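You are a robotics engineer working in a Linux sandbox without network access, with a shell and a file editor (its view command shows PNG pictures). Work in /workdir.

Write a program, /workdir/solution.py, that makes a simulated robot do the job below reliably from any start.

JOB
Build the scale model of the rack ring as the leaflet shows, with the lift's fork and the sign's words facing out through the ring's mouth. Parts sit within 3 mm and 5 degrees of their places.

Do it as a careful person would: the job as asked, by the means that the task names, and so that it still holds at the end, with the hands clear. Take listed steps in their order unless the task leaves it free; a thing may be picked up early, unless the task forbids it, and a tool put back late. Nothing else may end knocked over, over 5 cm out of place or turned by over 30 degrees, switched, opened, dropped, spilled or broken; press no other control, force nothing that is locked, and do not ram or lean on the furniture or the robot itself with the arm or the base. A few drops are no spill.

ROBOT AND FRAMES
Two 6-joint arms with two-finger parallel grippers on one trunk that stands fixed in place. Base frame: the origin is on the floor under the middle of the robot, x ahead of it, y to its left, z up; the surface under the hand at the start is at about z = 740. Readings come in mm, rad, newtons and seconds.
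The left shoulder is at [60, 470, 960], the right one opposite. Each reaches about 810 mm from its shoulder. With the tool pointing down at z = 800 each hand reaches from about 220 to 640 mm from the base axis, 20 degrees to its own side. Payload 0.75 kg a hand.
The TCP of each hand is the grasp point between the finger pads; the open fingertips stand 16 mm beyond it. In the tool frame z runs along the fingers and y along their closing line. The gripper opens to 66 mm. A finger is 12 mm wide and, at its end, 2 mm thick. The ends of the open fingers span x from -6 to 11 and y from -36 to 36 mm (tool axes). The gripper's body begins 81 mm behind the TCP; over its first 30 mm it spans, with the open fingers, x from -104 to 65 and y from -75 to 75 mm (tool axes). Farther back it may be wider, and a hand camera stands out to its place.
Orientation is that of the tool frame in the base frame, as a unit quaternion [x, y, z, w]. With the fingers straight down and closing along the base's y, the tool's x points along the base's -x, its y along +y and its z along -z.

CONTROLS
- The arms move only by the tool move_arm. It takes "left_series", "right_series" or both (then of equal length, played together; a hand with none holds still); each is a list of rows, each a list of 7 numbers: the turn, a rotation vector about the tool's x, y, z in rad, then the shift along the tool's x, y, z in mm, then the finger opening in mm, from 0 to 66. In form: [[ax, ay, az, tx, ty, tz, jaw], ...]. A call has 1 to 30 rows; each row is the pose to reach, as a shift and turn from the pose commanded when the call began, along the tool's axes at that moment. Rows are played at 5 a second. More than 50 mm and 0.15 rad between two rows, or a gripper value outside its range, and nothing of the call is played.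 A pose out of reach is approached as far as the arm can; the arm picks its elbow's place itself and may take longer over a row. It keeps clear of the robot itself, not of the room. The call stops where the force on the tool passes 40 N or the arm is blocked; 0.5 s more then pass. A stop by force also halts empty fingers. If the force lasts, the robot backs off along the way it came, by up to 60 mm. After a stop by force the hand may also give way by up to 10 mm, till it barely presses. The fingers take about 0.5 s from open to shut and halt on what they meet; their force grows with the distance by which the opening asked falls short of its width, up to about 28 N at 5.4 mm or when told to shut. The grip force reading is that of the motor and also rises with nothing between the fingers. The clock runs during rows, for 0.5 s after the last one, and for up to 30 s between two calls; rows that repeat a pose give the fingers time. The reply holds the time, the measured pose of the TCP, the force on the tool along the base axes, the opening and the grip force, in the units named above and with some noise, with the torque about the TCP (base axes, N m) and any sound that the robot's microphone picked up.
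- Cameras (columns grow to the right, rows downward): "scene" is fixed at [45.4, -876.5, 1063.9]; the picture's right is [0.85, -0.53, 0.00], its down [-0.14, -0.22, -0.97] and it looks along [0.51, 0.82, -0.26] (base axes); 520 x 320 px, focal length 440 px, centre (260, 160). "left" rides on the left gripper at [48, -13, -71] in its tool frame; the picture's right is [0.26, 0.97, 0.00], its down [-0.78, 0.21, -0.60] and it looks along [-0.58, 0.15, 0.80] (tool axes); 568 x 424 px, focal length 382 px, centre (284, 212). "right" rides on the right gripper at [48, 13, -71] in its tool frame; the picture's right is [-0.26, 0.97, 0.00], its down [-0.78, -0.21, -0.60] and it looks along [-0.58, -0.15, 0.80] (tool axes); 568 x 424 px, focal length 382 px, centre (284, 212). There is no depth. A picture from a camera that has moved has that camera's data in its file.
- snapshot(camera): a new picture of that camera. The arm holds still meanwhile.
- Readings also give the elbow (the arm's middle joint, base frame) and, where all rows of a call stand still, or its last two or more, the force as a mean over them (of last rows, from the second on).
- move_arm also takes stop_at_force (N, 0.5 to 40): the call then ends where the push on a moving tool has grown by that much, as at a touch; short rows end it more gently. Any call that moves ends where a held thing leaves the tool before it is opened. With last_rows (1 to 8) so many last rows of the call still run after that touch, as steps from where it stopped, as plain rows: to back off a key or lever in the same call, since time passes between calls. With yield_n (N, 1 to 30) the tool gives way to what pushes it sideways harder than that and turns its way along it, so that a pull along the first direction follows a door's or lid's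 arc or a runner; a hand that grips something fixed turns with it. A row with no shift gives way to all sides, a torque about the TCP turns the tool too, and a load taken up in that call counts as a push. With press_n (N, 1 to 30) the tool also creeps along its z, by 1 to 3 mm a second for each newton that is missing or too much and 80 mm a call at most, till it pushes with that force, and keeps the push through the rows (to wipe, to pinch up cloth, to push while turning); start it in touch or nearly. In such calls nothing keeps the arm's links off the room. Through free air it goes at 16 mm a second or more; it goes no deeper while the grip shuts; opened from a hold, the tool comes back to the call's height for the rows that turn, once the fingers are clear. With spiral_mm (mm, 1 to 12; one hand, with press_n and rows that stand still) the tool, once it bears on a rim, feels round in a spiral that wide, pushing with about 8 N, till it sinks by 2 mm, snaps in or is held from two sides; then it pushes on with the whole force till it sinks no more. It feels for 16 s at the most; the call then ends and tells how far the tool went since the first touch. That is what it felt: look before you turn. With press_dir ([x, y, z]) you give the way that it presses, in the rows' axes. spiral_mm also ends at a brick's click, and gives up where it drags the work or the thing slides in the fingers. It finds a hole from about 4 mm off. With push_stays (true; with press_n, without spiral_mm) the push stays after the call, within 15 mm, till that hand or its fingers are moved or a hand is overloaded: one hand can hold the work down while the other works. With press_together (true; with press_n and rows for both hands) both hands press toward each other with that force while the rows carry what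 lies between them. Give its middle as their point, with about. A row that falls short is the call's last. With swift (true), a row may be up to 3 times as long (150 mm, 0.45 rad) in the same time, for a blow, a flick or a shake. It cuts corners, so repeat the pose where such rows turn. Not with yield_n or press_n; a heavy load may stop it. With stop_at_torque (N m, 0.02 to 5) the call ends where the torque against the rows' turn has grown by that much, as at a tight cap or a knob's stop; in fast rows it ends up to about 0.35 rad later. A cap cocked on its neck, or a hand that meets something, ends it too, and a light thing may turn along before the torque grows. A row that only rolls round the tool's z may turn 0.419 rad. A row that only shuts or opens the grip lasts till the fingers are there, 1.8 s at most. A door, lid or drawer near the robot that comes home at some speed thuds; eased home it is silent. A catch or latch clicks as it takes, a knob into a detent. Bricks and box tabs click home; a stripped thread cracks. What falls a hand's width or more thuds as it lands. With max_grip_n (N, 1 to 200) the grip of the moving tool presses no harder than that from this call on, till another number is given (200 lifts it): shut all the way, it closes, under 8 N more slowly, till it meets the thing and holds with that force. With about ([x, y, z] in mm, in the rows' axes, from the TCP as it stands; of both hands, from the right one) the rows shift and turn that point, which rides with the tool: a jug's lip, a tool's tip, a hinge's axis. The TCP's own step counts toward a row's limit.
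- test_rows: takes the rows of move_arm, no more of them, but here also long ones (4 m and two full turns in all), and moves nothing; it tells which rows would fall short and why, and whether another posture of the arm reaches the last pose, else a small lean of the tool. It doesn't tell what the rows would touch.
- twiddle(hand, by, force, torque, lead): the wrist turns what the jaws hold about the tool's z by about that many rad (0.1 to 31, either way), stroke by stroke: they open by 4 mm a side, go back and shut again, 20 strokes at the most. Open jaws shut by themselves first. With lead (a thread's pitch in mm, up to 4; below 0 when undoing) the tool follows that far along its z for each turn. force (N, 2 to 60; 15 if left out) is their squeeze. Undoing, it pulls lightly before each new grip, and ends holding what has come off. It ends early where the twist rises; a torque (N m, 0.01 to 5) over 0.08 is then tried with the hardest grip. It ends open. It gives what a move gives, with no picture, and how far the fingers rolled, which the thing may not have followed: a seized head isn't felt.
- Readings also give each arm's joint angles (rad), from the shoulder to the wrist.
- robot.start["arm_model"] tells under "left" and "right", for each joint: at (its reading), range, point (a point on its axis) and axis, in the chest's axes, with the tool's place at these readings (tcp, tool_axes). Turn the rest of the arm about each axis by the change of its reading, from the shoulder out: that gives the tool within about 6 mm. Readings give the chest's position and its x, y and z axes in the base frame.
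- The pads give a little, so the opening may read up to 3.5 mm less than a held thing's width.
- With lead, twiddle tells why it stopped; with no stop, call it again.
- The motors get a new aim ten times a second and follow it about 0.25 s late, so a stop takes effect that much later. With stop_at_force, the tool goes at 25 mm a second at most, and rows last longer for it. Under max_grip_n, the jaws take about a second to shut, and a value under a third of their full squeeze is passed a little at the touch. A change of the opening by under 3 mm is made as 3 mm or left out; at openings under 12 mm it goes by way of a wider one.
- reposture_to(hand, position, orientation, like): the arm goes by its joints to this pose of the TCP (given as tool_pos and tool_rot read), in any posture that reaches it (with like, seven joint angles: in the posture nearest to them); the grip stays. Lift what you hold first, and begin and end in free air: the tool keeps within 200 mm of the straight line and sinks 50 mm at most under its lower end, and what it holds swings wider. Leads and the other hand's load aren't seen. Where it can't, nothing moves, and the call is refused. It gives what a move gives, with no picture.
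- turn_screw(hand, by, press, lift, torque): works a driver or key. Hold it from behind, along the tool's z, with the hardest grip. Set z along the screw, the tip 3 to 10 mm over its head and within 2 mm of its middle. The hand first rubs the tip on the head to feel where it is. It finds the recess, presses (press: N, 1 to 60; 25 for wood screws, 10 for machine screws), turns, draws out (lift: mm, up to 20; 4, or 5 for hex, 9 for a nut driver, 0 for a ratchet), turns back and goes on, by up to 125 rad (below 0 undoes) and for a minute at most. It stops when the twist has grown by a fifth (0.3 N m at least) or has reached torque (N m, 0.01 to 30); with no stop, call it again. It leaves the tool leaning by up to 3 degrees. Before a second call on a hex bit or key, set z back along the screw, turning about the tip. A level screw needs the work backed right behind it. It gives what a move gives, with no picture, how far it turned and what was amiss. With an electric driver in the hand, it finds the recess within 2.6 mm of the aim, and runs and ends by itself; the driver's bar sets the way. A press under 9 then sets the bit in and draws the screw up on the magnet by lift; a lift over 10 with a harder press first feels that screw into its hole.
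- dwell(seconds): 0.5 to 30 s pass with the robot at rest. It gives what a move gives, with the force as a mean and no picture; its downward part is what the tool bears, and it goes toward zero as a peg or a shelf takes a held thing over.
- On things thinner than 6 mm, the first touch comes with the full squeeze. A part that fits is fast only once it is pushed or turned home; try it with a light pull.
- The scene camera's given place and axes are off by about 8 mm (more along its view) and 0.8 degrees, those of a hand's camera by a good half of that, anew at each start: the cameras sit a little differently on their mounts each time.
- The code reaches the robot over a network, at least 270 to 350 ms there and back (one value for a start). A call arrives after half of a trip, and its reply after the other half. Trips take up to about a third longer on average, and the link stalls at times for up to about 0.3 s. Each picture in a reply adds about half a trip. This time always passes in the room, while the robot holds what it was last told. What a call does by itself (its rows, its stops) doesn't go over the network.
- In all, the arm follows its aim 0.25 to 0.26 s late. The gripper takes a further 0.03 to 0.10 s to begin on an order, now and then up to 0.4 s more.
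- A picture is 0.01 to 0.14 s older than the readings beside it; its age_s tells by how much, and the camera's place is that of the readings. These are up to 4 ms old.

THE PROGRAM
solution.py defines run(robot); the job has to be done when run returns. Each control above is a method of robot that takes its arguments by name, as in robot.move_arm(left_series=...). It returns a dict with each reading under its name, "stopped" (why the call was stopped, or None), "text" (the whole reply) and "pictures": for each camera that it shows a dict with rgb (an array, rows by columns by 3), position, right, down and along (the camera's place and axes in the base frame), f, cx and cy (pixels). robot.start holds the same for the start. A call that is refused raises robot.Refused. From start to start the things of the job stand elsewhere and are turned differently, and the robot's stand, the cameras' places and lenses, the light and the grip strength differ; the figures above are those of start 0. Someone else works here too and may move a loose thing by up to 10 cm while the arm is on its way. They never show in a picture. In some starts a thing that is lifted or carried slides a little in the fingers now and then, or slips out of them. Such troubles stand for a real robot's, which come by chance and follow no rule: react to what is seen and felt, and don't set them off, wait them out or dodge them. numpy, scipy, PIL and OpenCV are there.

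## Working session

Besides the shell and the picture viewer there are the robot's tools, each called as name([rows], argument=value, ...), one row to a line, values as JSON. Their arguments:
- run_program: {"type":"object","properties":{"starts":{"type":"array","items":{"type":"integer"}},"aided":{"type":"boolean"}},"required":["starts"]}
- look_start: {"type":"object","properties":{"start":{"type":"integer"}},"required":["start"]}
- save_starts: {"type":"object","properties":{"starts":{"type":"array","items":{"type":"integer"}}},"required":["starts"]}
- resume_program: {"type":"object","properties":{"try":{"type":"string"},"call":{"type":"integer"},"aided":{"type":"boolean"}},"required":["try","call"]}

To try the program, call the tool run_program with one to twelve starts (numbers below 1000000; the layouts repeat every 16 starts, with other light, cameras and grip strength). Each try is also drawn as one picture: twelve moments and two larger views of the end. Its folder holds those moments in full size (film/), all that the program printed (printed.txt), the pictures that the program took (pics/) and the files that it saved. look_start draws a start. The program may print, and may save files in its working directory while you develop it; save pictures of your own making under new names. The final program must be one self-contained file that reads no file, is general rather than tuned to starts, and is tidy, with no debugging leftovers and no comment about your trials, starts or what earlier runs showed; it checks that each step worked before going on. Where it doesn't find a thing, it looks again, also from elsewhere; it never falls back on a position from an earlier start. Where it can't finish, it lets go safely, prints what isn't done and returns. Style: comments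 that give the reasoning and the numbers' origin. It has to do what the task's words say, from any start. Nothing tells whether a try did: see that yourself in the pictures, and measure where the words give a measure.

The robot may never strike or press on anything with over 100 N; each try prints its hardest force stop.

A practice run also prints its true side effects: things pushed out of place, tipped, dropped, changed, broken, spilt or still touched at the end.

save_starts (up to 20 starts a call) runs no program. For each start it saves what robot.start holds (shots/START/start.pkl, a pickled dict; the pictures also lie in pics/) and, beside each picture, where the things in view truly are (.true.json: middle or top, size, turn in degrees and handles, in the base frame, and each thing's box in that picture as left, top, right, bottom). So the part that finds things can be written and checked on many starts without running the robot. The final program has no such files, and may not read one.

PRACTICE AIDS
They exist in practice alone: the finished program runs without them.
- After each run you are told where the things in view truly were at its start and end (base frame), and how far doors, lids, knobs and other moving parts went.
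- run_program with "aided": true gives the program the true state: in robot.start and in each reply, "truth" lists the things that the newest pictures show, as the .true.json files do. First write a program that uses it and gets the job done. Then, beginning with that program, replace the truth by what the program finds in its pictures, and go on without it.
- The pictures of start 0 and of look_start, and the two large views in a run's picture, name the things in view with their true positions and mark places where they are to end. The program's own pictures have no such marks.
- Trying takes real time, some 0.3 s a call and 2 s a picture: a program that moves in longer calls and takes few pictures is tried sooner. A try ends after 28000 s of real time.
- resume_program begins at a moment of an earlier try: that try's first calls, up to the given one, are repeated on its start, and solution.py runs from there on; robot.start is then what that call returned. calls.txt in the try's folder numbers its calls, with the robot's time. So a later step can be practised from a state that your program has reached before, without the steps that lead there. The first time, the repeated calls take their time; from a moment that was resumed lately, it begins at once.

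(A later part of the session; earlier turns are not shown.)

View /workdir/view/sc0.png

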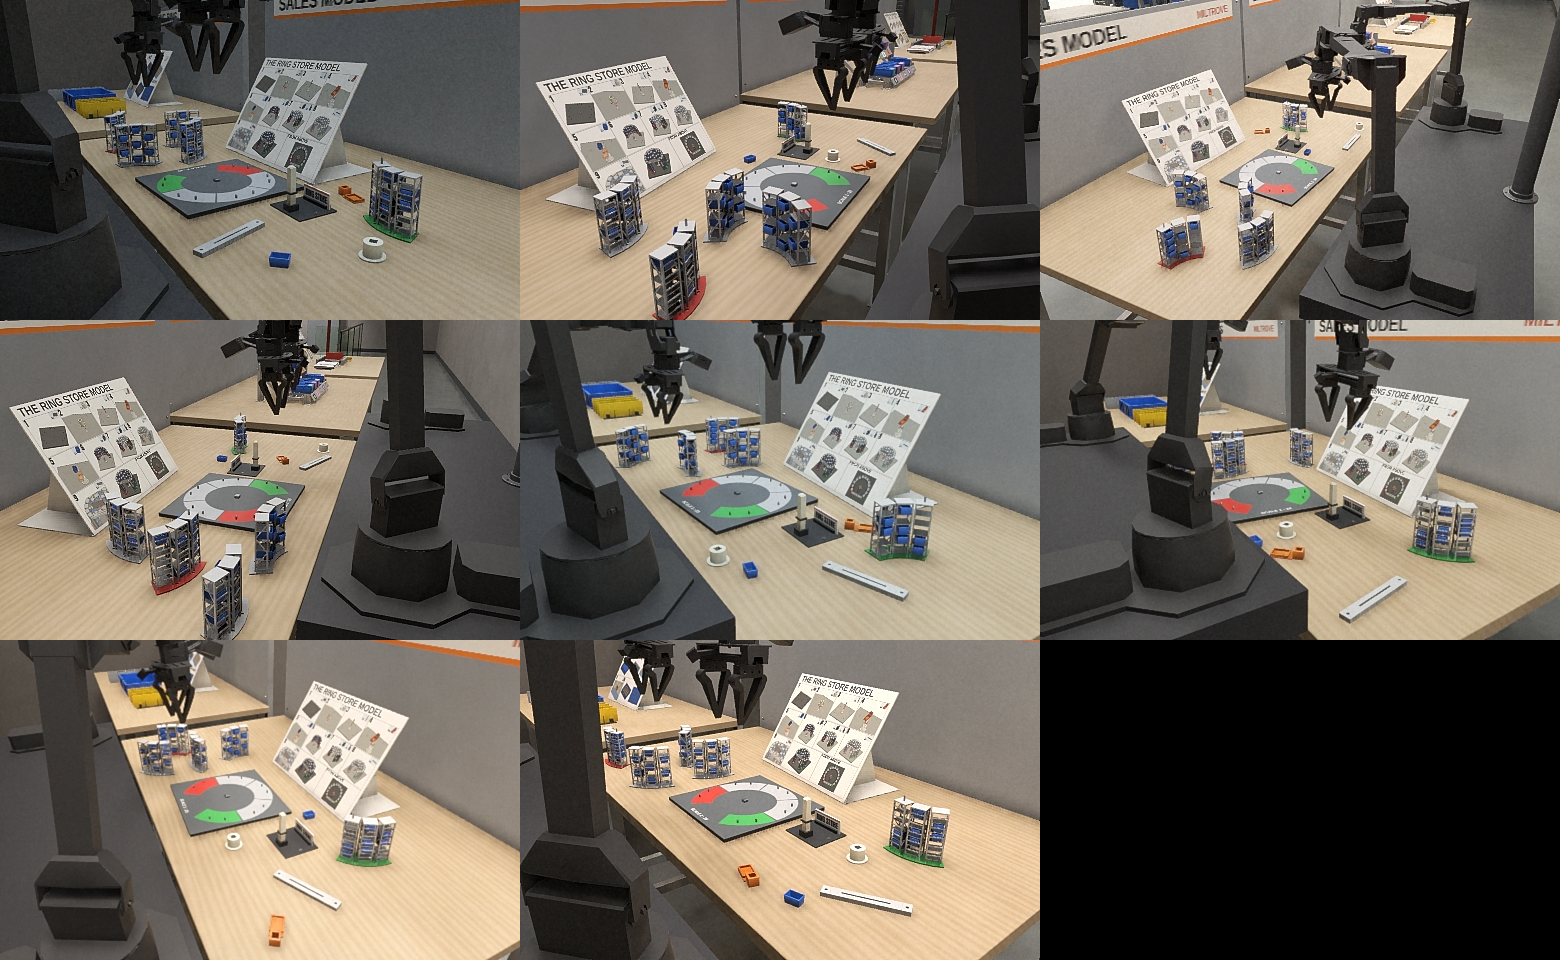

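View /workdir/view/sc1.png

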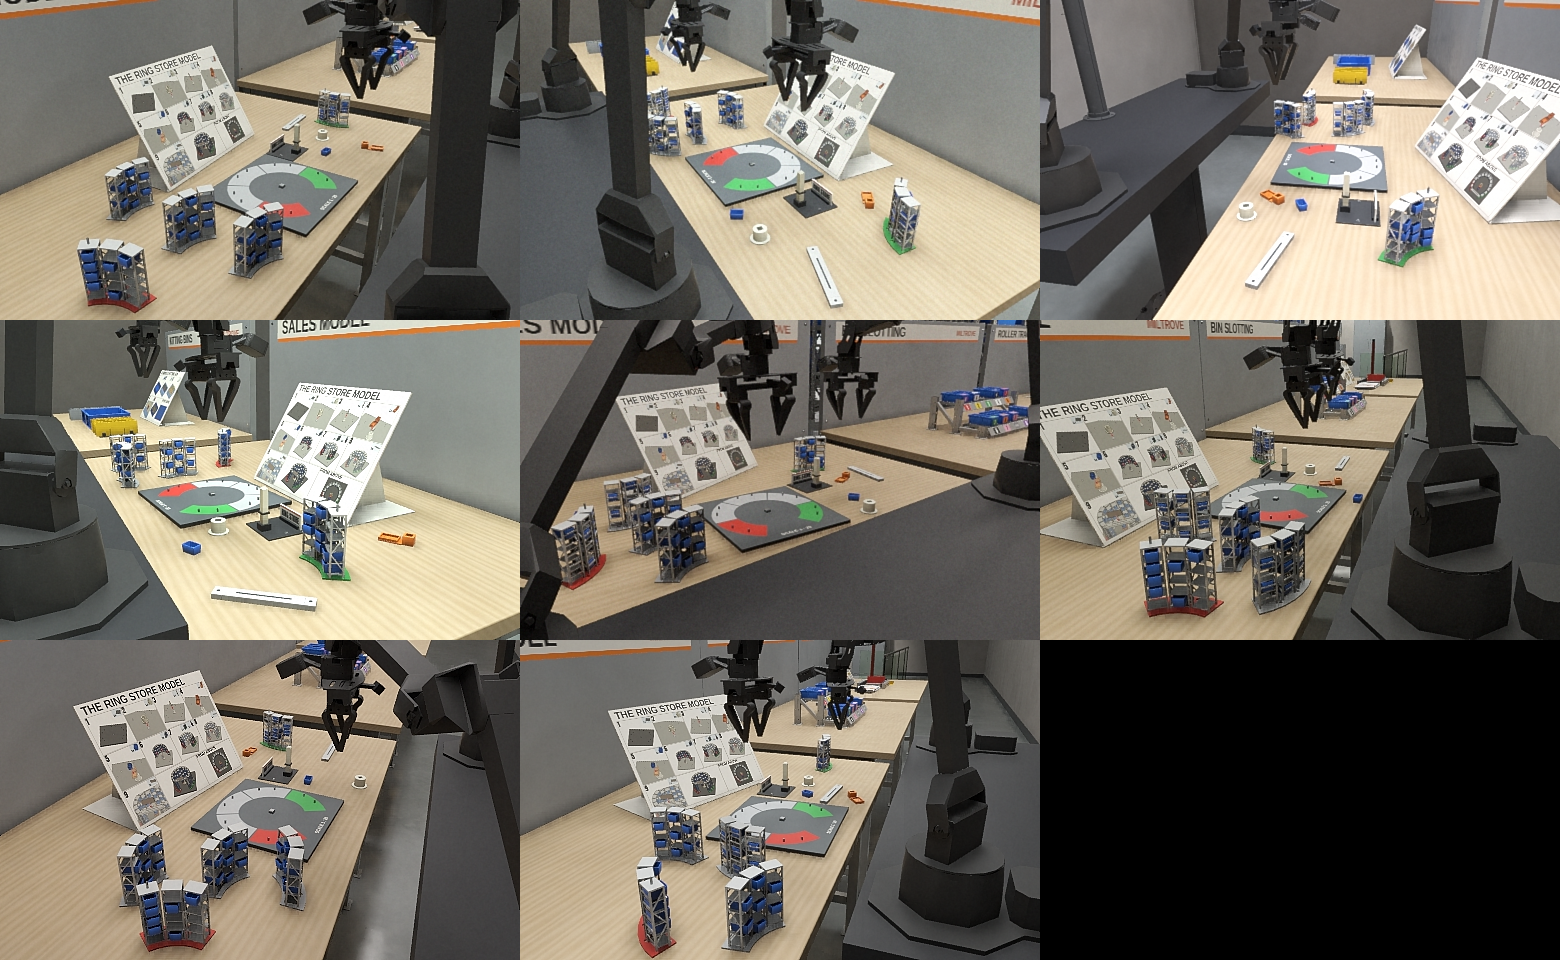

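```bash
cd /workdir; cat > tools/base0.py <<'E'
import numpy as np, json, time, pickle
from scipy.spatial.transform import Rotation as Rot
from PIL import Image
DOWN=np.diag([-1.,1,-1])
def rz(d): return Rot.from_euler('z',d,degrees=True).as_matrix()
def ry(d): return Rot.from_euler('y',d,degrees=True).as_matrix()
def rx(d): return Rot.from_euler('x',d,degrees=True).as_matrix()
class Arm:
    def __init__(s,robot,side):
        s.r=robot; s.side=side; s.last=robot.start
        s.p=np.array(robot.start[side+'_tool_pos']); s.R=Rot.from_quat(robot.start[side+'_tool_rot']).as_matrix(); s.jaw=66
    def meas(s):
        return np.array(s.last[s.side+'_tool_pos']),Rot.from_quat(s.last[s.side+'_tool_rot']).as_matrix()
    def go(s,p,R,jaw=None,step=35,astep=0.13,**kw):
        if jaw is not None: s.jaw=jaw
        p=np.array(p,float)
        d=s.R.T@(p-s.p); w=Rot.from_matrix(s.R.T@R).as_rotvec()
        n=max(1,int(np.ceil(max(np.linalg.norm(d)/step,np.linalg.norm(w)/astep))))
        if n>29:
            s.go((p+s.p)/2,s.R@Rot.from_rotvec(w/2).as_matrix(),jaw,step,astep); return s.go(p,R,jaw,step,astep,**kw)
        rows=[[*(w*k/n),*(d*k/n),s.jaw] for k in list(range(1,n+1))+[n]]
        t=time.time()
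        s.last=s.r.move_arm(**{s.side+'_series':[[float(x) for x in r] for r in rows]},**kw)
        s.p,s.R=p,R
        mp,mR=s.meas()
        print(s.side,'go',np.round(p,1),'err',np.round(mp-p,1),np.round(np.degrees(Rot.from_matrix(mR@R.T).as_rotvec()),2),s.last['stopped'],'F',s.last[s.side+'_contact_force'],'q',s.last[s.side+'_joint angles'],list(s.last.get('pictures',{})),'%.1fs'%(time.time()-t))
        return s.last
E
cat tools/base0.py > solution.py; cat >> solution.py <<'E'
def run(robot):
    L=Arm(robot,'left'); Rr=Arm(robot,'right')
    print(robot.start.get('truth'))
    r=Rr.go([300,-400,1050],DOWN)
    print(r['text']); print(r.keys())
    # leaflet: plane from (640,*,740) to (790,*,1005)
    n=np.array([-0.87,0,0.5]); 
    camoff=np.array([48,-13,-71.])
    for (h,ys) in ((0.72,(230,130,30,-70)),(0.45,(-70,30,130,230)),(0.17,(230,100,-30))):
        for y in ys:
            c=np.array([640+150*h,y,740+265*h])
            R=rz(-12)@ry(-38)@DOWN
            al=R@np.array([-0.58,0.15,0.80]); dn=R@np.array([-0.78,0.21,-0.6])
            cam=c-175*(al+0.05*dn)
            L.go(cam-R@camoff,R)
            t=time.time(); r=robot.snapshot(camera='left'); print('snap',time.time()-t)
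    print(r['text']); print(r.keys())
E
```

```text
(no output)
```

run_program(starts=[0], aided=true)

```text
start 0: the program ran to its end; ended at 26 s after 23 calls; force stops 0; side effects: none; picture: runs/003_start0/film.png
truly, at the start (base frame, mm): model board middle [454.0, -16.0, 750.0], turned -177.0 degrees; red footed rack section middle [361.0, 467.0, 800.0], turned -127.0 degrees; rack section middle [359.0, 260.0, 794.0], turned -23.0 degrees; rack section middle [545.0, 402.0, 794.0], turned -11.0 degrees; rack section middle [508.0, 233.0, 794.0], turned -138.0 degrees; green footed rack section middle [610.0, -384.0, 800.0], turned 82.0 degrees; model pedestal middle [506.0, -443.0, 753.0], turned 34.0 degrees; model lift mast middle [507.0, -230.0, 788.0], turned -90.0 degrees; model lift fork middle [655.0, -236.0, 749.0], turned -9.0 degrees; model bin middle [373.0, -389.0, 748.0], turned 45.0 degrees; model tie beam middle [353.0, -275.0, 744.0], turned -161.0 degrees; model sign middle [569.0, -230.0, 760.0], turned -90.0 degrees; leaflet middle [732.0, 82.0, 873.0], turned -89.0 degrees
truly, at the end (base frame, mm): model board middle [454.0, -16.0, 750.0], turned -177.0 degrees; red footed rack section middle [361.0, 467.0, 800.0], turned -127.0 degrees; rack section middle [359.0, 260.0, 794.0], turned -23.0 degrees; rack section middle [536.0, 406.0, 764.0], turned -65.0 degrees; rack section middle [480.0, 90.0, 769.0], turned 167.0 degrees; green footed rack section middle [610.0, -384.0, 800.0], turned 82.0 degrees; model pedestal middle [506.0, -443.0, 753.0], turned 34.0 degrees; model lift mast middle [507.0, -230.0, 788.0], turned -90.0 degrees; model lift fork middle [655.0, -236.0, 749.0], turned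 -9.0 degrees; model bin middle [373.0, -389.0, 748.0], turned 45.0 degrees; model tie beam middle [353.0, -275.0, 744.0], turned -161.0 degrees; model sign middle [569.0, -230.0, 760.0], turned -90.0 degrees; leaflet middle [732.0, 82.0, 873.0], turned -89.0 degrees
0.0], [0.0, 1.0, 0.0], [0.0, 0.0, 1.0]]
dict_keys(['stopped', 'text', 'clock', 'left_tool_pos', 'left_tool_rot', 'left_contact_force', 'left_ft_torque', 'left_width', 'left_finger_force', 'left_joint angles', 'left_elbow', 'right_tool_pos', 'right_tool_rot', 'right_contact_force', 'right_ft_torque', 'right_width', 'right_finger_force', 'right_joint angles', 'right_elbow', "right joints allow a turn about the tool's z of", 'chest position', 'chest axes', 'truth', 'pictures'])
left go [660.  233.3 943.9] err [-2.6  0.5 -1.9] [-0.53  1.15  0.49] None F [-7.1, 2.4, 0.2] q [0.414, 0.656, 0.0, 1.115, -0.175, 0.74, 0.305] [] 1.7s
snap 0.6080756187438965
left go [660.  133.3 943.9] err [-2.8  0.3  0.1] [-0.09  0.81 -0.21] None F [-9.1, 5.9, -2.4] q [0.574, 0.894, 0.0, 0.672, -0.258, 0.974, 0.442] [] 1.1s
snap 0.5585811138153076
left go [660.   33.3 943.9] err [-2.1 70.5 -0.7] [-0.19  0.86  0.13] None F [-4.8, 2.7, -0.1] q [0.618, 1.1, 0.0, 0.274, -0.258, 1.171, 0.438] [] 0.5s
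snap 0.4791245460510254
left go [660.  -66.7 943.9] err [ -1.7 169.8   0.3] [-0.36  0.62  0.2 ] None F [-1.3, 2.1, 0.5] q [0.618, 1.114, 0.0, 0.243, -0.258, 1.185, 0.438] [] 0.6s
snap 0.493206262588501
left go [619.5 -66.7 872.3] err [ -3.5 172.5 -15. ] [0.67 1.5  0.28] None F [8.7, -5.9, -1.7] q [0.66, 0.881, 0.0, 0.983, -0.403, 0.737, 0.675] [] 0.9s
snap 0.47088146209716797
left go [619.5  33.3 872.3] err [ -4.3 168.7 -12.3] [0.05 1.45 0.31] None F [6.9, -4.6, -2.3] q [0.506, 0.677, 0.0, 1.363, -0.363, 0.513, 0.567] [] 0.8s
snap 0.5404064655303955
left go [619.5 133.3 872.3] err [ -4.2 167.8 -11.1] [-0.38  1.5   0.16] None F [6.1, -2.0, -2.3] q [0.314, 0.557, 0.0, 1.581, -0.154, 0.37, 0.237] [] 0.9s
snap 0.6623961925506592
left go [619.5 233.3 872.3] err [ -3.1 165.5 -12.1] [-0.97  1.41  0.08] None F [6.3, -1.1, -2.5] q [0.098, 0.506, 0.0, 1.681, 0.255, 0.328, -0.318] [] 0.9s
snap 0.5224156379699707
left go [577.5 233.3 798.1] err [ 25.4 164.5  46.5] [-3.15 -5.54  2.49] None F [6.4, 2.0, 20.6] q [0.108, 0.49, 0.0, 1.848, 1.063, 0.077, -1.08] [] 1.3s
snap 0.6723310947418213
left go [577.5 103.3 798.1] err [ -4.9 167.4   2.3] [-0.74  0.55  0.2 ] None F [-3.9, 1.9, 3.0] q [0.412, 0.606, 0.0, 1.761, -0.731, 0.171, 0.895] [] 2.8s
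snap 0.6926336288452148
left go [577.5 -26.7 798.1] err [ -3.4 170.    2.7] [-0.05  0.44 -0.06] None F [-4.9, 3.6, 1.5] q [0.651, 0.773, 0.0, 1.417, -0.672, 0.426, 0.983] [] 1.6s
snap 0.5936944484710693
taken
dict_keys(['stopped', 'text', 'taken', 'truth', 'pictures'])
```

```bash
cd /workdir; ls runs/003_start0 runs/003_start0/*/; head -c 6000 runs/003_start0/printed.txt | cut -c1-1500; cat runs/003_start0/calls.txt | cut -c1-200
```

```text
runs/003_start0:
calls.txt
film
film.png
pics
printed.txt
solution.py

runs/003_start0/film/:
00_0s.png
01_0s.png
02_5s.png
03_5s.png
04_10s.png
05_10s.png
06_16s.png
07_16s.png
08_23s.png
09_23s.png
10_26s.png
11_26s.png

runs/003_start0/pics/:
000_left.json
000_left.png
000_right.json
000_right.png
000_scene.json
000_scene.png
003_left.json
003_left.png
006_left.json
006_left.png
008_left.json
008_left.png
010_left.json
010_left.png
013_left.json
013_left.png
015_left.json
015_left.png
018_left.json
018_left.png
020_left.json
020_left.png
022_left.json
022_left.png
025_left.json
025_left.png
027_left.json
027_left.png
[{'name': 'model board', 'centre': [454.0, -16.0, 750.0], 'size': [280.0, 280.0, 20.0], 'yaw': -177.0, 'tilt': 0, 'foot_top_z': [740.0, 760.0]}, {'name': 'red footed rack section', 'centre': [361.0, 467.0, 800.0], 'size': [125.0, 54.0, 120.0], 'yaw': -127.0, 'tilt': 0, 'foot_top_z': [740.0, 860.0]}, {'name': 'rack section', 'centre': [359.0, 260.0, 794.0], 'size': [125.0, 54.0, 108.0], 'yaw': -23.0, 'tilt': 0, 'foot_top_z': [740.0, 848.0]}, {'name': 'rack section', 'centre': [545.0, 402.0, 794.0], 'size': [125.0, 54.0, 108.0], 'yaw': -11.0, 'tilt': 0, 'foot_top_z': [740.0, 848.0]}, {'name': 'rack section', 'centre': [508.0, 233.0, 794.0], 'size': [125.0, 54.0, 108.0], 'yaw': -138.0, 'tilt': 0, 'foot_top_z': [740.0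, 848.0]}, {'name': 'green footed rack section', 'centre': [610.0, -384.0, 800.0], 'size': [125.0, 54.0, 120.0], 'yaw': 82.0, 'tilt': 0, 'foot_top_z': [740.0, 860.0]}, {'name': 'model pedestal', 'centre': [506.0, -443.0, 753.0], 'size': [42.0, 42.0, 26.0], 'yaw': 34.0, 'tilt': 0, 'foot_top_z': [740.0, 766.0]}, {'name': 'model lift mast', 'centre': [507.0, -230.0, 788.0], 'size': [18.0, 18.0, 88.0], 'yaw': -90.0, 'tilt': 0, 'foot_top_z': [744.0, 832.0]}, {'name': 'model lift fork', 'centre': [655.0, -236.0, 749.0], 'size': [26.0, 64.0, 18.0], 'yaw': -9.0, 'tilt': 0, 'foot_top_z': [740.0, 758.0]}, {'name': 'model bin', 'centre': [373.0, -389.0, 748.0], 'size': [20.0, 30.0, 16.0], 'yaw': 45.0, 'tilt': 0, 'foot_top_z': [740.0, 756.0]}, {'name': 'model tie beam', 'centre'
right go [ 300. -400. 1050.] err [3.4 1.6 0.4] [ 0.23 -0.11 -0.11] None F [4.0, 1.8, 2.2] q [0.283, -0.349, 0.0, 1.96, 0.003, 1.529, 0.284] [] 1.1s
clock: 1.9
left_tool_pos: [339.3, 98.2, 975.5]
left_tool_rot: [0.003, 1.0, 0.008, -0.005]
left_contact_force: [1.2, -0.4, 1.0]
left_ft_torque: [0.0, 0.04, 0.05]
left_width: 66.1
left_finger_force: 0.0
left_joint angles: [0.927, 0.398, 0.0, 1.3, 0.0, 1.463, 0.922]
left_elbow: [163.1, 333.1, 1213.1]
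right_tool_pos: [303.4, -398.4, 1050.4]
right_tool_rot: [0.001, 1.0, 0.002, 0.001]
right_contact_force: [4.0, 1.8, 2.2]
right_ft_torque: [-0.03, -0.1, -0.03]
right_width: 66.1
right_finger_force: 0.1
right_joint angles: [0.283, -0.349, 0.0, 1.96, 0.003, 1.529, 0.284]
right_elbow: [15.2, -482.9, 1262.1]
right joints allow a turn about the tool's z of: [2.793, -3.316]
chest position: [0.1, -0.1, 959.9]
chest axes: [[1.0, 0.0, 0.0], [0.0, 1.0, 0.0], [0.0, 0.0, 1.0]]
dict_keys(['stopped', 'text', 'clock', 'left_tool_pos', 'left_tool_rot', 'left_contact_force', 'left_ft_torque', 'left_width', 'left_finger_force', 'left_joint angles', 'left_elbow', 'right_tool_pos', 'right_tool_rot', 'right_contact_force', 'right_ft_torque', 'right_width', 'right_finger_force', 'right_joint angles', 'right_elbow', "right joints allow a turn about the tool's z of", 'chest position', 'chest axes', 'truth', 'pictures'])
left go [660.  233.3 943.9] err [-2.6  0.5 -1.9] [-0.53  1.15  0.49] None F [-7.1, 2.4, 0.2] q [0.414, 0.656, 0.0, 1.115, -0.175, 0.74, 0.305] [] 1.7s
snap 0.6080756187438965
left go [660.  133.3 943.9] err [-2.8  0.3  0.1] [-0.09  0.81 -0.21] None F [-9.1, 5.9, -2.4] q [0.574, 0.894, 0.0, 0.672, -0.258, 0.974, 0.442] [] 1.1s
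snap 0.5585811138153076
left go [660.   33.3 943.9] err [-2.1 70.5 -0.7] [-0.19  0.86  0.13] None F [-4.8, 2.7, -0.1] q [0.618, 1.1, 0.0, 0.274, -0.258, 1.171, 0.438] [] 0.5s
snap 0.4791245460510254
left go [660.  -66.7 943.9] err [ -1.7 169.8   0.3] [-0.36  0.62  0.2 ] None F [-1.3, 2.1, 0.5] q [0.618, 1.114, 0.0, 0.243, -0.258, 1.185, 0.438] [] 0.6s
snap 0.493206262588501
left go [619.5 -66.7 872.3] err [ -3.5 172.5 -15. ] [0.67 1.5  0.28] None F [8.7, -5.9, -1.7] q [0.66, 0.881, 0.0, 0.983, -0.403, 0.737, 0.675] [] 0.9s
snap 0.47088146209716797
left go [619.5  33.3 872.3] err [ -4.3 168.7 -12.3] [0.05 1.45 0.31] None F [6.9, -4.6, -2.3] q [0.506, 0.677, 0.0, 1.363, -0.363, 0.513, 0.567] [] 0.8s
snap 0.5404064655303955
left go [619.5 133.3 872.3] err [ -4.2 167.8 -11.1] [-0.38  1.5   0.16] None F [6.1, -2.0, -2.3] q [0.314, 0.557, 0.0, 1.581, -0.154, 0.37, 0.237] [] 0.9s
snap 0.6623961925506592
left go [619.5 233.3 872.3] err [ -3.1 165.5 -12.1] [-0.97  1.41  0.08] None F [6.3, -1.1, -2.5] q [0.098, 0.506, 0.0, 1.681, 0.255, 0.328, -0.318] [] 0.9s
snap 0.5224156379699707
left go [577.5 233.3 798.1] err [ 25.4 164.5  46.5] [-3.15 -5.54  2.49] None F [6.4, 2.0, 20.6] q [0.108, 0.49, 0.0, 1.848, 1.063, 0.077, -1.08] [] 1.3s
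snap 0.6723310947418213
left go [577.5 103.3 798.1] err [ -4.9 167.4   2.3] [-0.74  0.55  0.2 ] None F [-3.9, 1.9, 3.0] q [0.412, 0.606, 0.0, 1.761, -0.731, 0.171, 0.895] [] 2.8s
snap 0.6926336288452148
left go [577.5 -26.7 798.1] err [ -3.4 170.    2.7] [-0.05  0.44 -0.06] None F [-4.9, 3.6, 1.5] q [0.651, 0.773, 0.0, 1.417, -0.672, 0.426, 0.983] [] 1.6s
snap 0.5936944484710693
taken
dict_keys(['stopped', 'text', 'taken', 'truth', 'pictures'])
1 1.9 s move_arm
2 4.9 s move_arm
3 5.2 s snapshot
4 7.2 s move_arm
5 7.5 s snapshot
6 8.7 s move_arm
7 8.9 s snapshot
8 10.1 s move_arm
9 10.4 s snapshot
10 12.2 s move_arm
11 12.5 s snapshot
12 14.3 s move_arm
13 14.6 s snapshot
14 16.3 s move_arm
15 16.6 s snapshot
16 18.4 s move_arm
17 18.7 s snapshot
18 20.7 s move_arm
19 21.0 s snapshot
20 23.3 s move_arm
21 23.6 s snapshot
22 25.6 s move_arm
23 25.9 s snapshot
```

View /workdir/runs/003_start0/film.png

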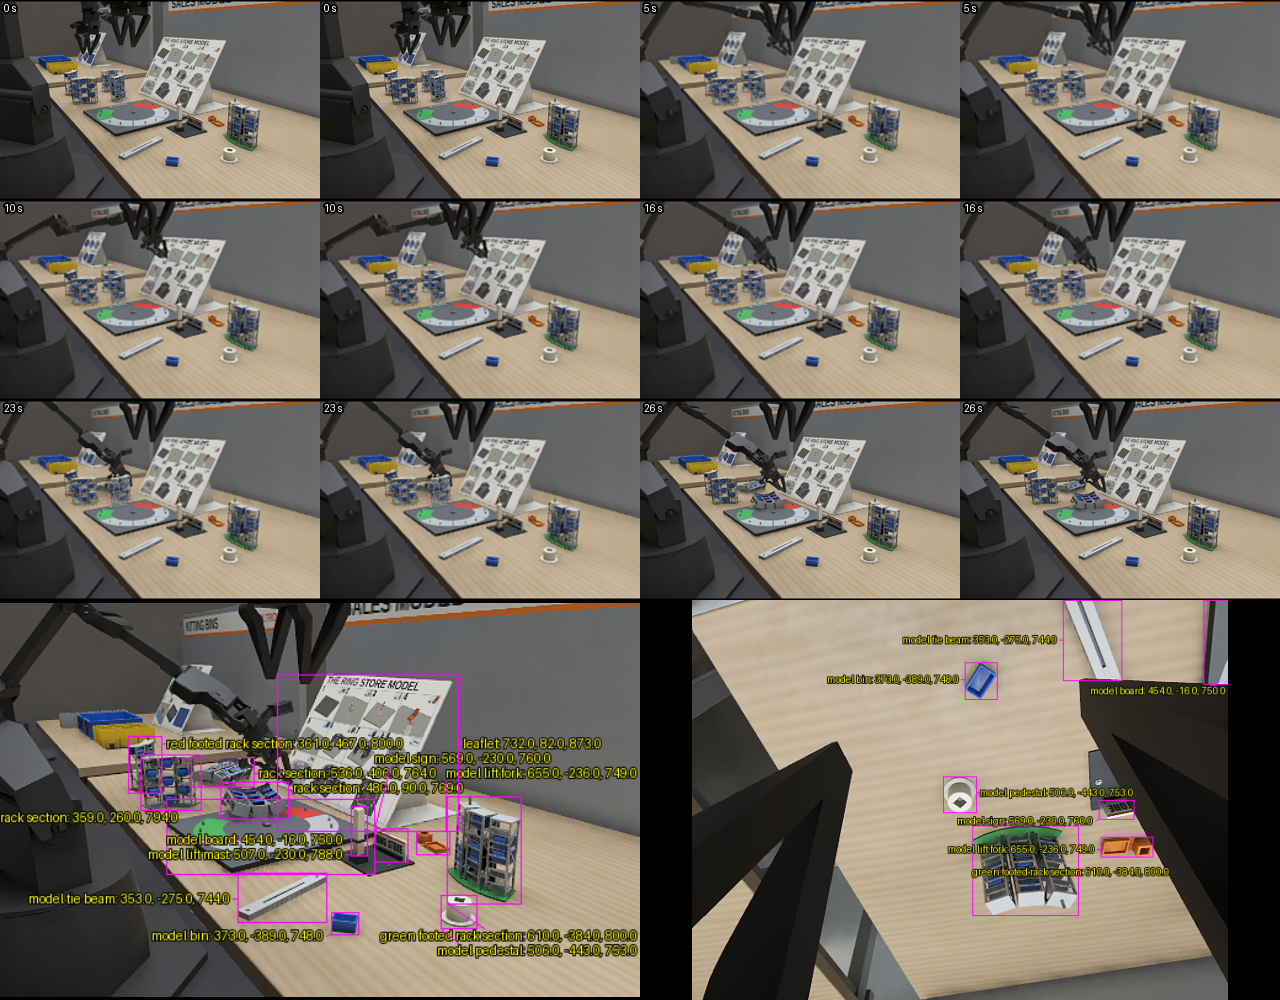

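```bash
cd /workdir; cat > tools/mont.py <<'E'
import sys
from PIL import Image, ImageDraw
dst,cols,s,rot=sys.argv[1],int(sys.argv[2]),float(sys.argv[3]),int(sys.argv[4])
fs=sys.argv[5:]
ims=[Image.open(f).convert('RGB') for f in fs]
w=int(max(i.width for i in ims)*s);h=int(max(i.height for i in ims)*s)
W=Image.new('RGB',(w*cols,h*((len(ims)+cols-1)//cols)))
for k,(f,i) in enumerate(zip(fs,ims)):
    i=i.resize((int(i.width*s),int(i.height*s)),Image.LANCZOS).rotate(rot)
    ImageDraw.Draw(i).text((3,3),f.split('/')[-1],fill=(255,0,255))
    W.paste(i,((k%cols)*w,(k//cols)*h))
W.save(dst)
E
cd runs/003_start0/pics; python3 /workdir/tools/mont.py /workdir/view/a.png 2 1.6 180 003_left.png 006_left.png 008_left.png 013_left.png
```

```text
(no output)
```

View /workdir/view/a.png

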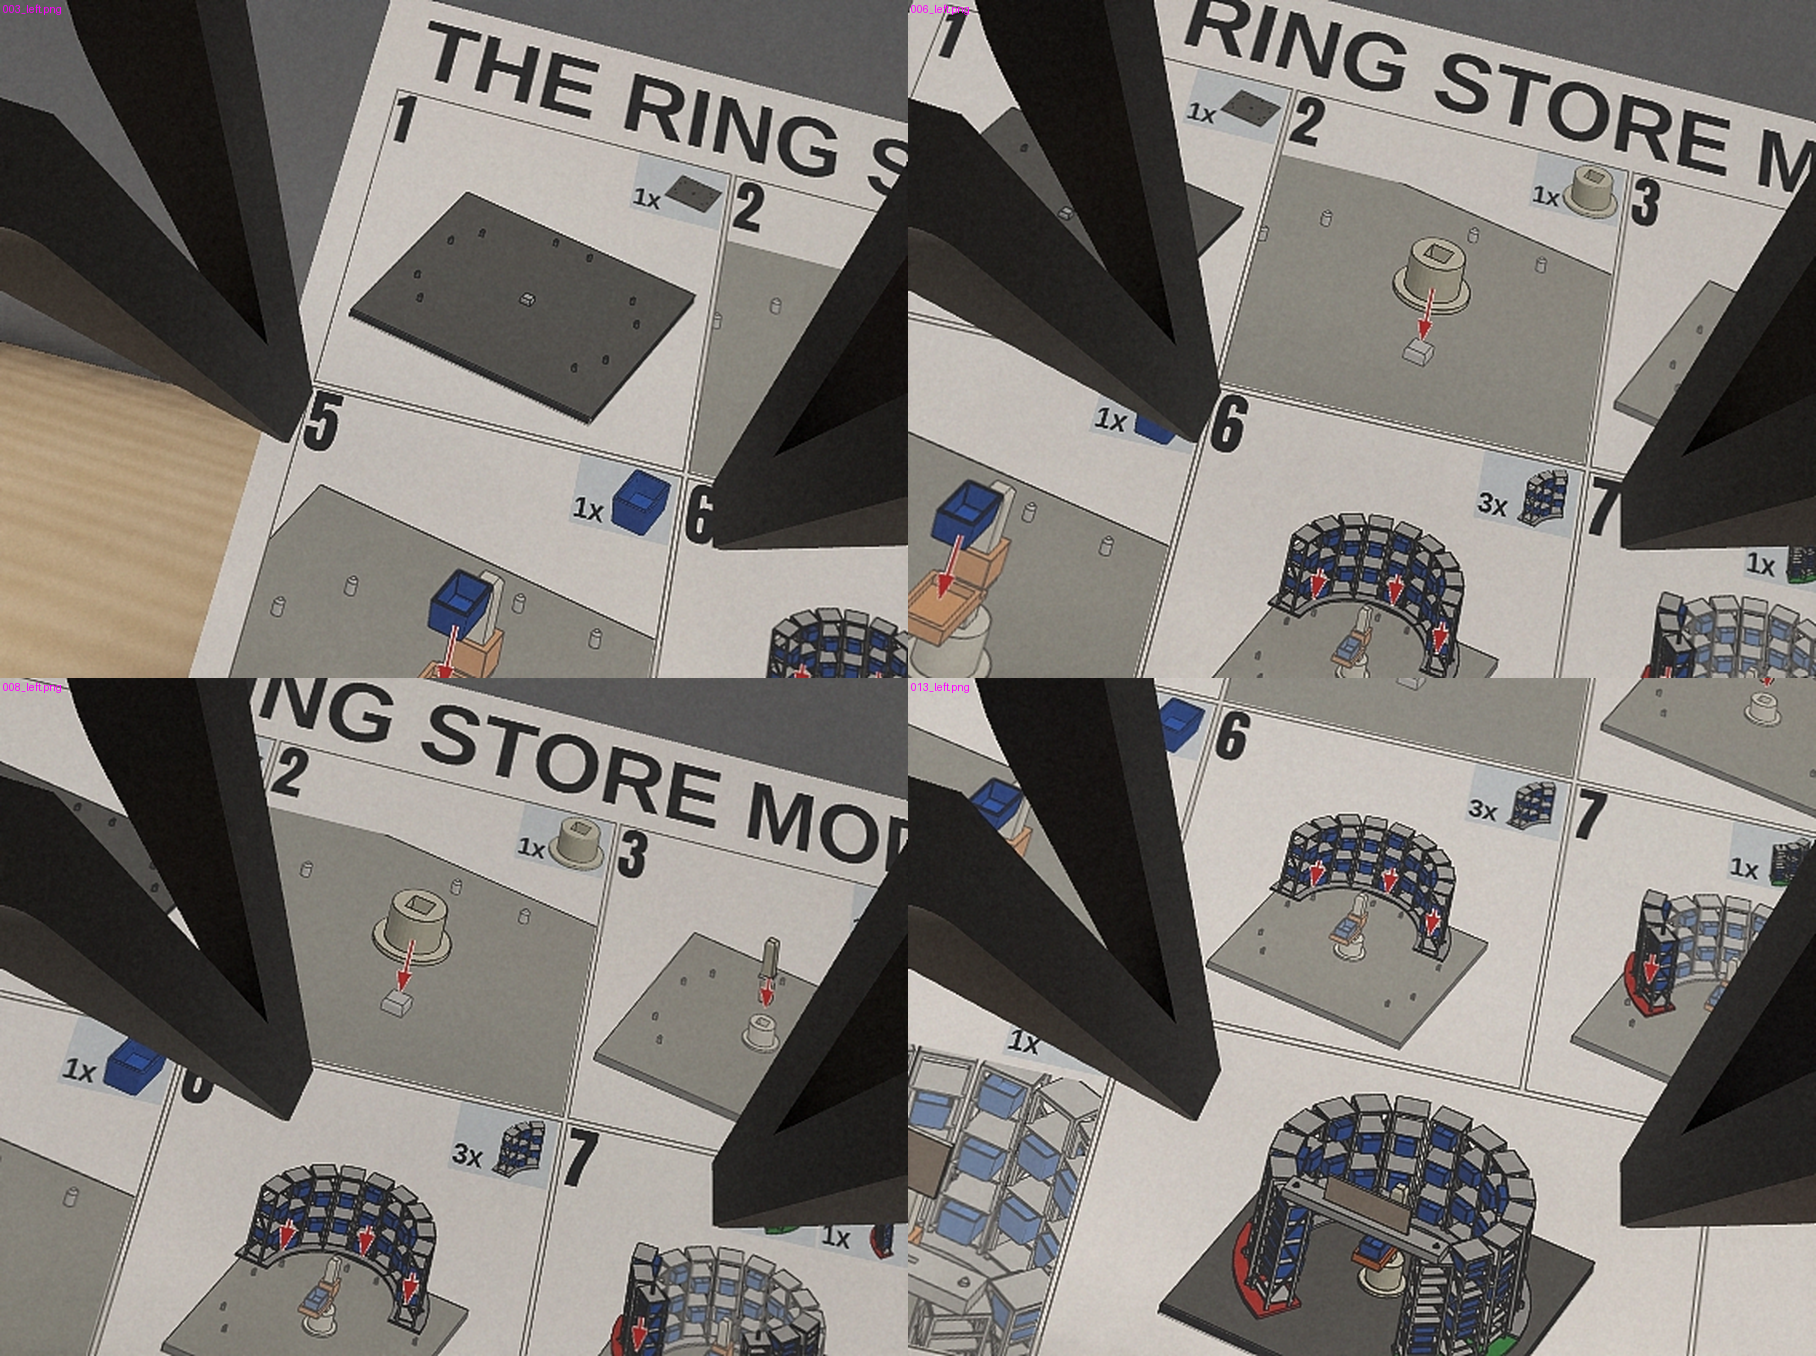

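```bash
cd /workdir; cat > tools/kin.py <<'E'
import numpy as np, json, time, pickle
from scipy.spatial.transform import Rotation as Rot
def rx(a): c,s=np.cos(a),np.sin(a); return np.array([[1,0,0],[0,c,-s],[0,s,c]])
def ry(a): c,s=np.cos(a),np.sin(a); return np.array([[c,0,s],[0,1,0],[-s,0,c]])
def rz(a): c,s=np.cos(a),np.sin(a); return np.array([[c,-s,0],[s,c,0],[0,0,1]])
D=np.radians
DOWN=np.diag([-1.,1,-1])
SH={'left':np.array([60,470,960.]),'right':np.array([60,-470,960.])}
SG={'left':-1,'right':1}
T0=np.array([[0,0,1],[0,1,0],[-1,0,0.]])
LO=np.array([-3.054,-1.815,0.035,-3.054,-1.8326,-3.054]); HI=np.array([3.054,1.2217,3.1067,3.054,2.199,3.054])
L1=np.hypot(59.55,300); A1=np.arctan2(59.55,300); L2=300.; L3=199.7
def fk(side,q):
    g=SG[side]
    R1=rz(g*q[0])@ry(q[1]); el=SH[side]+R1@[59.55,0,300]
    R2=R1@ry(q[2]-np.pi/2); w=el+R2[:,0]*L2
    R3=R2@rx(g*q[3])@ry(q[4])@rx(g*q[5])
    return w+R3[:,0]*L3,R3@T0
def ik(side,p,R,m=0.03):
    g=SG[side]; w=p-L3*R[:,2]-SH[side]
    a=np.arctan2(w[1],w[0]); r=np.hypot(w[0],w[1]); d=np.hypot(r,w[2])
    c=(d*d-L1*L1-L2*L2)/(2*L1*L2)
    if abs(c)>1: return []
    b=np.arccos(c)
    q2=np.arctan2(r,w[2])-np.arctan2(L2*np.sin(b),L1+L2*np.cos(b))-A1
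    q3=b+A1
    M=(rz(a)@ry(q2+q3-np.pi/2)).T@R@T0.T
    out=[]
    for s in (1,-1):
        q5=s*np.arccos(np.clip(M[0,0],-1,1))
        q4=np.arctan2(s*M[1,0],-s*M[2,0]); q6=np.arctan2(s*M[0,1],s*M[0,2])
        q=np.array([g*a,q2,q3,g*q4,q5,g*q6])
        if np.all(q>LO+m) and np.all(q<HI-m): out.append(q)
    return out
def q6(q7): return np.array(q7)[[0,1,3,4,5,6]]
def q7(q): return [float(q[0]),float(q[1]),0.0,*map(float,q[2:])]
E
python3 - <<'E'
import sys; sys.path.insert(0,'tools')
from kin import *
for s in range(4):
    d=pickle.load(open(f'shots/{s}/start.pkl','rb'))
    for side in ('left','right'):
        q=q6(d[side+'_joint angles']); p,R=fk(side,q)
        Rm=Rot.from_quat(d[side+'_tool_rot']).as_matrix()
        print(np.round(p-d[side+'_tool_pos'],2),np.round(np.degrees(Rot.from_matrix(R@Rm.T).as_rotvec()),2),[np.round(x-q,4) for x in ik(side,p,R)])
        c=d['pictures'][side]
        print('   cam',np.round(Rm.T@(c['position']-d[side+'_tool_pos']),2),np.round(Rm.T@c['right'],3),np.round(Rm.T@c['down'],3),np.round(Rm.T@c['along'],3))
p,R=fk('left',q6([0.651, 0.773, 0.0, 1.417, -0.672, 0.426, 0.983])); print(p, np.array([577.5, -26.7, 798.1])+[ -3.4, 170.  ,  2.7])
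E
```

```text
[-0.23  0.07  0.16] [-0.01  0.09  0.06] [array([-0., -0.,  0., -0., -0., -0.])]
   cam [ 48.86 -13.02 -70.26] [0.258 0.966 0.001] [-0.776  0.208 -0.595] [-0.575  0.153  0.804]
[-0.18  0.09  0.34] [-0.04 -0.02  0.06] [array([-0.,  0.,  0., -0., -0., -0.])]
   cam [ 48.14  13.18 -70.87] [-0.256  0.967  0.002] [-0.776 -0.204 -0.596] [-0.576 -0.154  0.803]
[0.14 0.32 0.4 ] [-0.01 -0.03  0.06] [array([ 0., -0.,  0.,  0., -0.,  0.])]
   cam [ 48.9  -12.33 -69.85] [ 0.256  0.967 -0.   ] [-0.775  0.205 -0.598] [-0.578  0.153  0.802]
[-0.27 -0.01 -0.4 ] [0.03 0.   0.04] [array([ 0.,  0.,  0., -0., -0., -0.])]
   cam [ 47.96  13.   -71.04] [-0.256  0.967 -0.001] [-0.775 -0.206 -0.598] [-0.578 -0.152  0.802]
[ 0.3   0.4  -0.09] [-0.03  0.01  0.06] [array([ 0.,  0., -0.,  0.,  0.,  0.])]
   cam [ 49.12 -13.33 -69.77] [ 0.255  0.967 -0.001] [-0.775  0.204 -0.598] [-0.578  0.153  0.802]
[-0.08 -0.16  0.05] [ 0.02  0.03 -0.  ] [array([-0.,  0.,  0., -0., -0., -0.])]
   cam [ 48.22  13.2  -71.13] [-0.258  0.966 -0.002] [-0.775 -0.208 -0.597] [-0.577 -0.152  0.802]
[0.34 0.13 0.98] [-0.12 -0.07  0.06] [array([ 0.,  0.,  0.,  0., -0.,  0.])]
   cam [ 47.73 -13.72 -70.29] [0.257 0.966 0.001] [-0.776  0.207 -0.596] [-0.576  0.153  0.803]
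[ 0.14 -0.25  0.24] [ 0.14  0.09 -0.05] [array([-0.,  0., -0.,  0.,  0., -0.])]
   cam [ 48.62  12.47 -70.99] [-0.258  0.966 -0.001] [-0.776 -0.207 -0.595] [-0.575 -0.153  0.804]
[574.00565353 143.02211773 800.9119281 ] [574.1 143.3 800.8]
```

```bash
cd /workdir; cat > tools/expl.py <<'E'
from PIL import Image
CAMP={'left':np.array([48,-13,-71.]),'right':np.array([48,13,-71.])}
CAMR={'left':np.array([[0.257,0.966,0],[-0.776,0.207,-0.596],[-0.576,0.153,0.803]]).T,'right':np.array([[-0.257,0.966,0],[-0.776,-0.207,-0.596],[-0.576,-0.153,0.803]]).T}
for k in CAMR: CAMR[k]=Rot.from_matrix(CAMR[k]).as_matrix()
def grid(xs,ys,zs): return np.array(np.meshgrid(xs,ys,zs)).reshape(3,-1).T
HAND=np.vstack([grid([-8,11],[-38,38],[16,0]),grid([-20,20],[-50,50],[-25,-50]),grid(np.linspace(-104,65,7),np.linspace(-75,75,6),[-81,-111]),grid([-50,0,50],[-45,0,45],[-150,-200])])
def clear(pts,things):
    d=pts[:,2].min()-740
    for t in things:
        l=(pts-t['centre'])@rz(D(t['yaw']))
        if t['name']=='leaflet':
            l2=(pts-t['centre'])@rz(D(t['yaw']))
            e=np.maximum(np.abs(l)-np.array(t['size'])/2,0); dd=np.linalg.norm(e,axis=1)
            pl=-( (l[:,1]+96)*0.87-(l[:,2]+132)*0.5)
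            d=min(d,np.maximum(dd,pl).min()); continue
        e=np.maximum(np.abs(l)-np.array(t['size'])/2,0)
        d=min(d,np.linalg.norm(e,axis=1).min())
    return d
class Arm:
    def __init__(s,robot,side):
        s.r=robot; s.side=side; s.last=robot.start; s.log=[]
        s.p,s.R=s.meas(); s.jaw=66; s.q=q6(robot.start[side+'_joint angles'])
    def meas(s):
        return np.array(s.last[s.side+'_tool_pos']),Rot.from_quat(s.last[s.side+'_tool_rot']).as_matrix()
    def report(s,what):
        mp,mR=s.meas()
        print(s.side,what,np.round(s.p,1),'err',np.round(mp-s.p,1),np.round(np.degrees(Rot.from_matrix(mR@s.R.T).as_rotvec()),2),s.last['stopped'],'F',s.last[s.side+'_contact_force'],'q',s.last[s.side+'_joint angles'],'w',s.last[s.side+'_width'],s.last['clock'])
    def repo(s,q):
        p,R=fk(s.side,q)
        s.last=s.r.reposture_to(hand=s.side,position=p.tolist(),orientation=Rot.from_matrix(R).as_quat().tolist(),like=q7(q))
        s.p,s.R,s.q=p,R,q; s.report('repo'); return s.last
    def poses(s,ps,**kw):
        for i in range(0,len(ps),29):
            c=ps[i:i+29]; c=c+[c[-1]]
            rows=[[*Rot.from_matrix(s.R.T@R).as_rotvec(),*(s.R.T@(p-s.p)),s.jaw] for p,R in c]
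            s.last=s.r.move_arm(**{s.side+'_series':[[float(x) for x in r] for r in rows]},**kw)
            s.p,s.R=c[-1]
        s.q=min(ik(s.side,s.p,s.R,-1),key=lambda q:np.abs(q-s.q).sum())
        s.report('go'); return s.last
    def goq(s,q):
        n=1
        while True:
            ps=[fk(s.side,s.q+(q-s.q)*k/n) for k in range(n+1)]
            if all(np.linalg.norm(a[0]-b[0])<45 and Rot.from_matrix(a[1].T@b[1]).magnitude()<0.14 for a,b in zip(ps,ps[1:])): break
            n+=1
        s.q=q
        return s.poses(ps[1:])
    def go(s,p,R,jaw=None,step=35,astep=0.13,**kw):
        if jaw is not None: s.jaw=jaw
        p=np.array(p,float); d=p-s.p; w=Rot.from_matrix(s.R.T@R).as_rotvec()
        n=max(1,int(np.ceil(max(np.linalg.norm(d)/step,np.linalg.norm(w)/astep))))
        return s.poses([(s.p+d*k/n,s.R@Rot.from_rotvec(w*k/n).as_matrix()) for k in range(1,n+1)],**kw)
    def pathok(s,qa,qb,things,m=12):
        for u in np.linspace(0,1,25):
            p,R=fk(s.side,qa+(qb-qa)*u)
            if clear(HAND@R.T+p,things)<m: return False
        return True
    def lifted(s,q,h):
        p,R=fk(s.side,q)
        for back in (0,30,60,100):
            v=SH[s.side]-p; v[2]=0; v/=np.linalg.norm(v)
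            c=ik(s.side,p+[0,0,h]+v*back,R)
            c=[x for x in c if np.sign(x[4])==np.sign(q[4])]
            if c: return c[0]
    def travel(s,q,things):
        if s.pathok(s.q,q,things): s.goq(q); return True
        for h in (60,120,200):
            a,b=s.lifted(s.q,h),s.lifted(q,h)
            if a is None or b is None: continue
            if s.pathok(s.q,a,things) and s.pathok(a,b,things) and s.pathok(b,q,things):
                s.goq(a); s.goq(b); s.goq(q); return True
        return False
    def view(s,target,dist,az,el,things,tag,rolls=range(-180,180,15),up=0.1):
        # camera stands at azimuth az, elevation el from the target
        v=-np.array([np.cos(D(el))*np.cos(D(az)),np.cos(D(el))*np.sin(D(az)),np.sin(D(el))])
        x=np.array([-np.sin(D(az)),np.cos(D(az)),0]); C=np.c_[x,np.cross(v,x),v]
        cand=[]
        for ro in rolls:
            Rc=C@rz(D(ro))@rx(-up); R=Rc@CAMR[s.side].T; p=np.array(target)-v*dist-R@CAMP[s.side]
            if clear(HAND@R.T+p,things)<18: continue
            for q in ik(s.side,p,R,0.12):
                if q[4]>0.25 and q[2]>0.35: cand.append((np.abs(q-s.q).sum(),q))
        for _,q in sorted(cand,key=lambda c:c[0]):
            if s.travel(q,things): return s.snap(tag+f'_{az:.0f}_{el:.0f}')
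        print('no view',tag,az,el)
    def snap(s,tag,cam=None):
        cam=cam or s.side
        r=s.r.snapshot(camera=cam); pic=r['pictures'][cam]
        d=dict(pic); d['truth']=r.get('truth'); d['read']={k:v for k,v in s.last.items() if k not in('pictures','text')}; d['cmd']=(s.p,s.R); d['side']=cam; d['tag']=tag
        n=len(s.log); s.log.append(tag)
        pickle.dump(d,open(f'v_{s.side[0]}{n:03d}_{tag}.pkl','wb'))
        Image.fromarray(np.asarray(pic['rgb'],np.uint8)).save(f'v_{s.side[0]}{n:03d}_{tag}.png')
        return d
E
cat tools/kin.py tools/expl.py > solution.py; cat >> solution.py <<'E'
def run(robot):
    L=Arm(robot,'left'); A=Arm(robot,'right')
    th=robot.start['truth']; T={t['name']:t for t in th}
    print(robot.test_rows(left_series=[[0,0,0,0,0,10,66],[0,0,0,-900,0,10,66]])['text'])
    r=L.repo(ik('left',np.array([300,450,1080.]),DOWN)[0]); print(r['text'])
    lf=T['leaflet']; Rl=rz(D(lf['yaw']))
    for (u,h) in ((50,0.72),(150,0.72),(150,0.45),(50,0.45),(-50,0.45),(-140,0.45),(-140,0.17),(0,0.17),(140,0.17)):
        c=np.array(lf['centre'])+Rl@[u,-96+150*h,-132+265*h]
        A.view(c,170,lf['yaw']-90-10,40,th,'leaf',up=0)
    for nm in ('model pedestal','model bin','model lift fork','model lift mast','model sign','model tie beam'):
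        t=T[nm]
        for az,el,d in ((200,88,135),(180,55,135),(270,55,135),(90,55,135),(0,60,135),(225,30,150),(135,30,150),(300,30,150)):
            A.view(t['centre'],d+t['size'][2]*0.4,az,el,th,nm.split()[-1])
E
```

```text
(no output)
```

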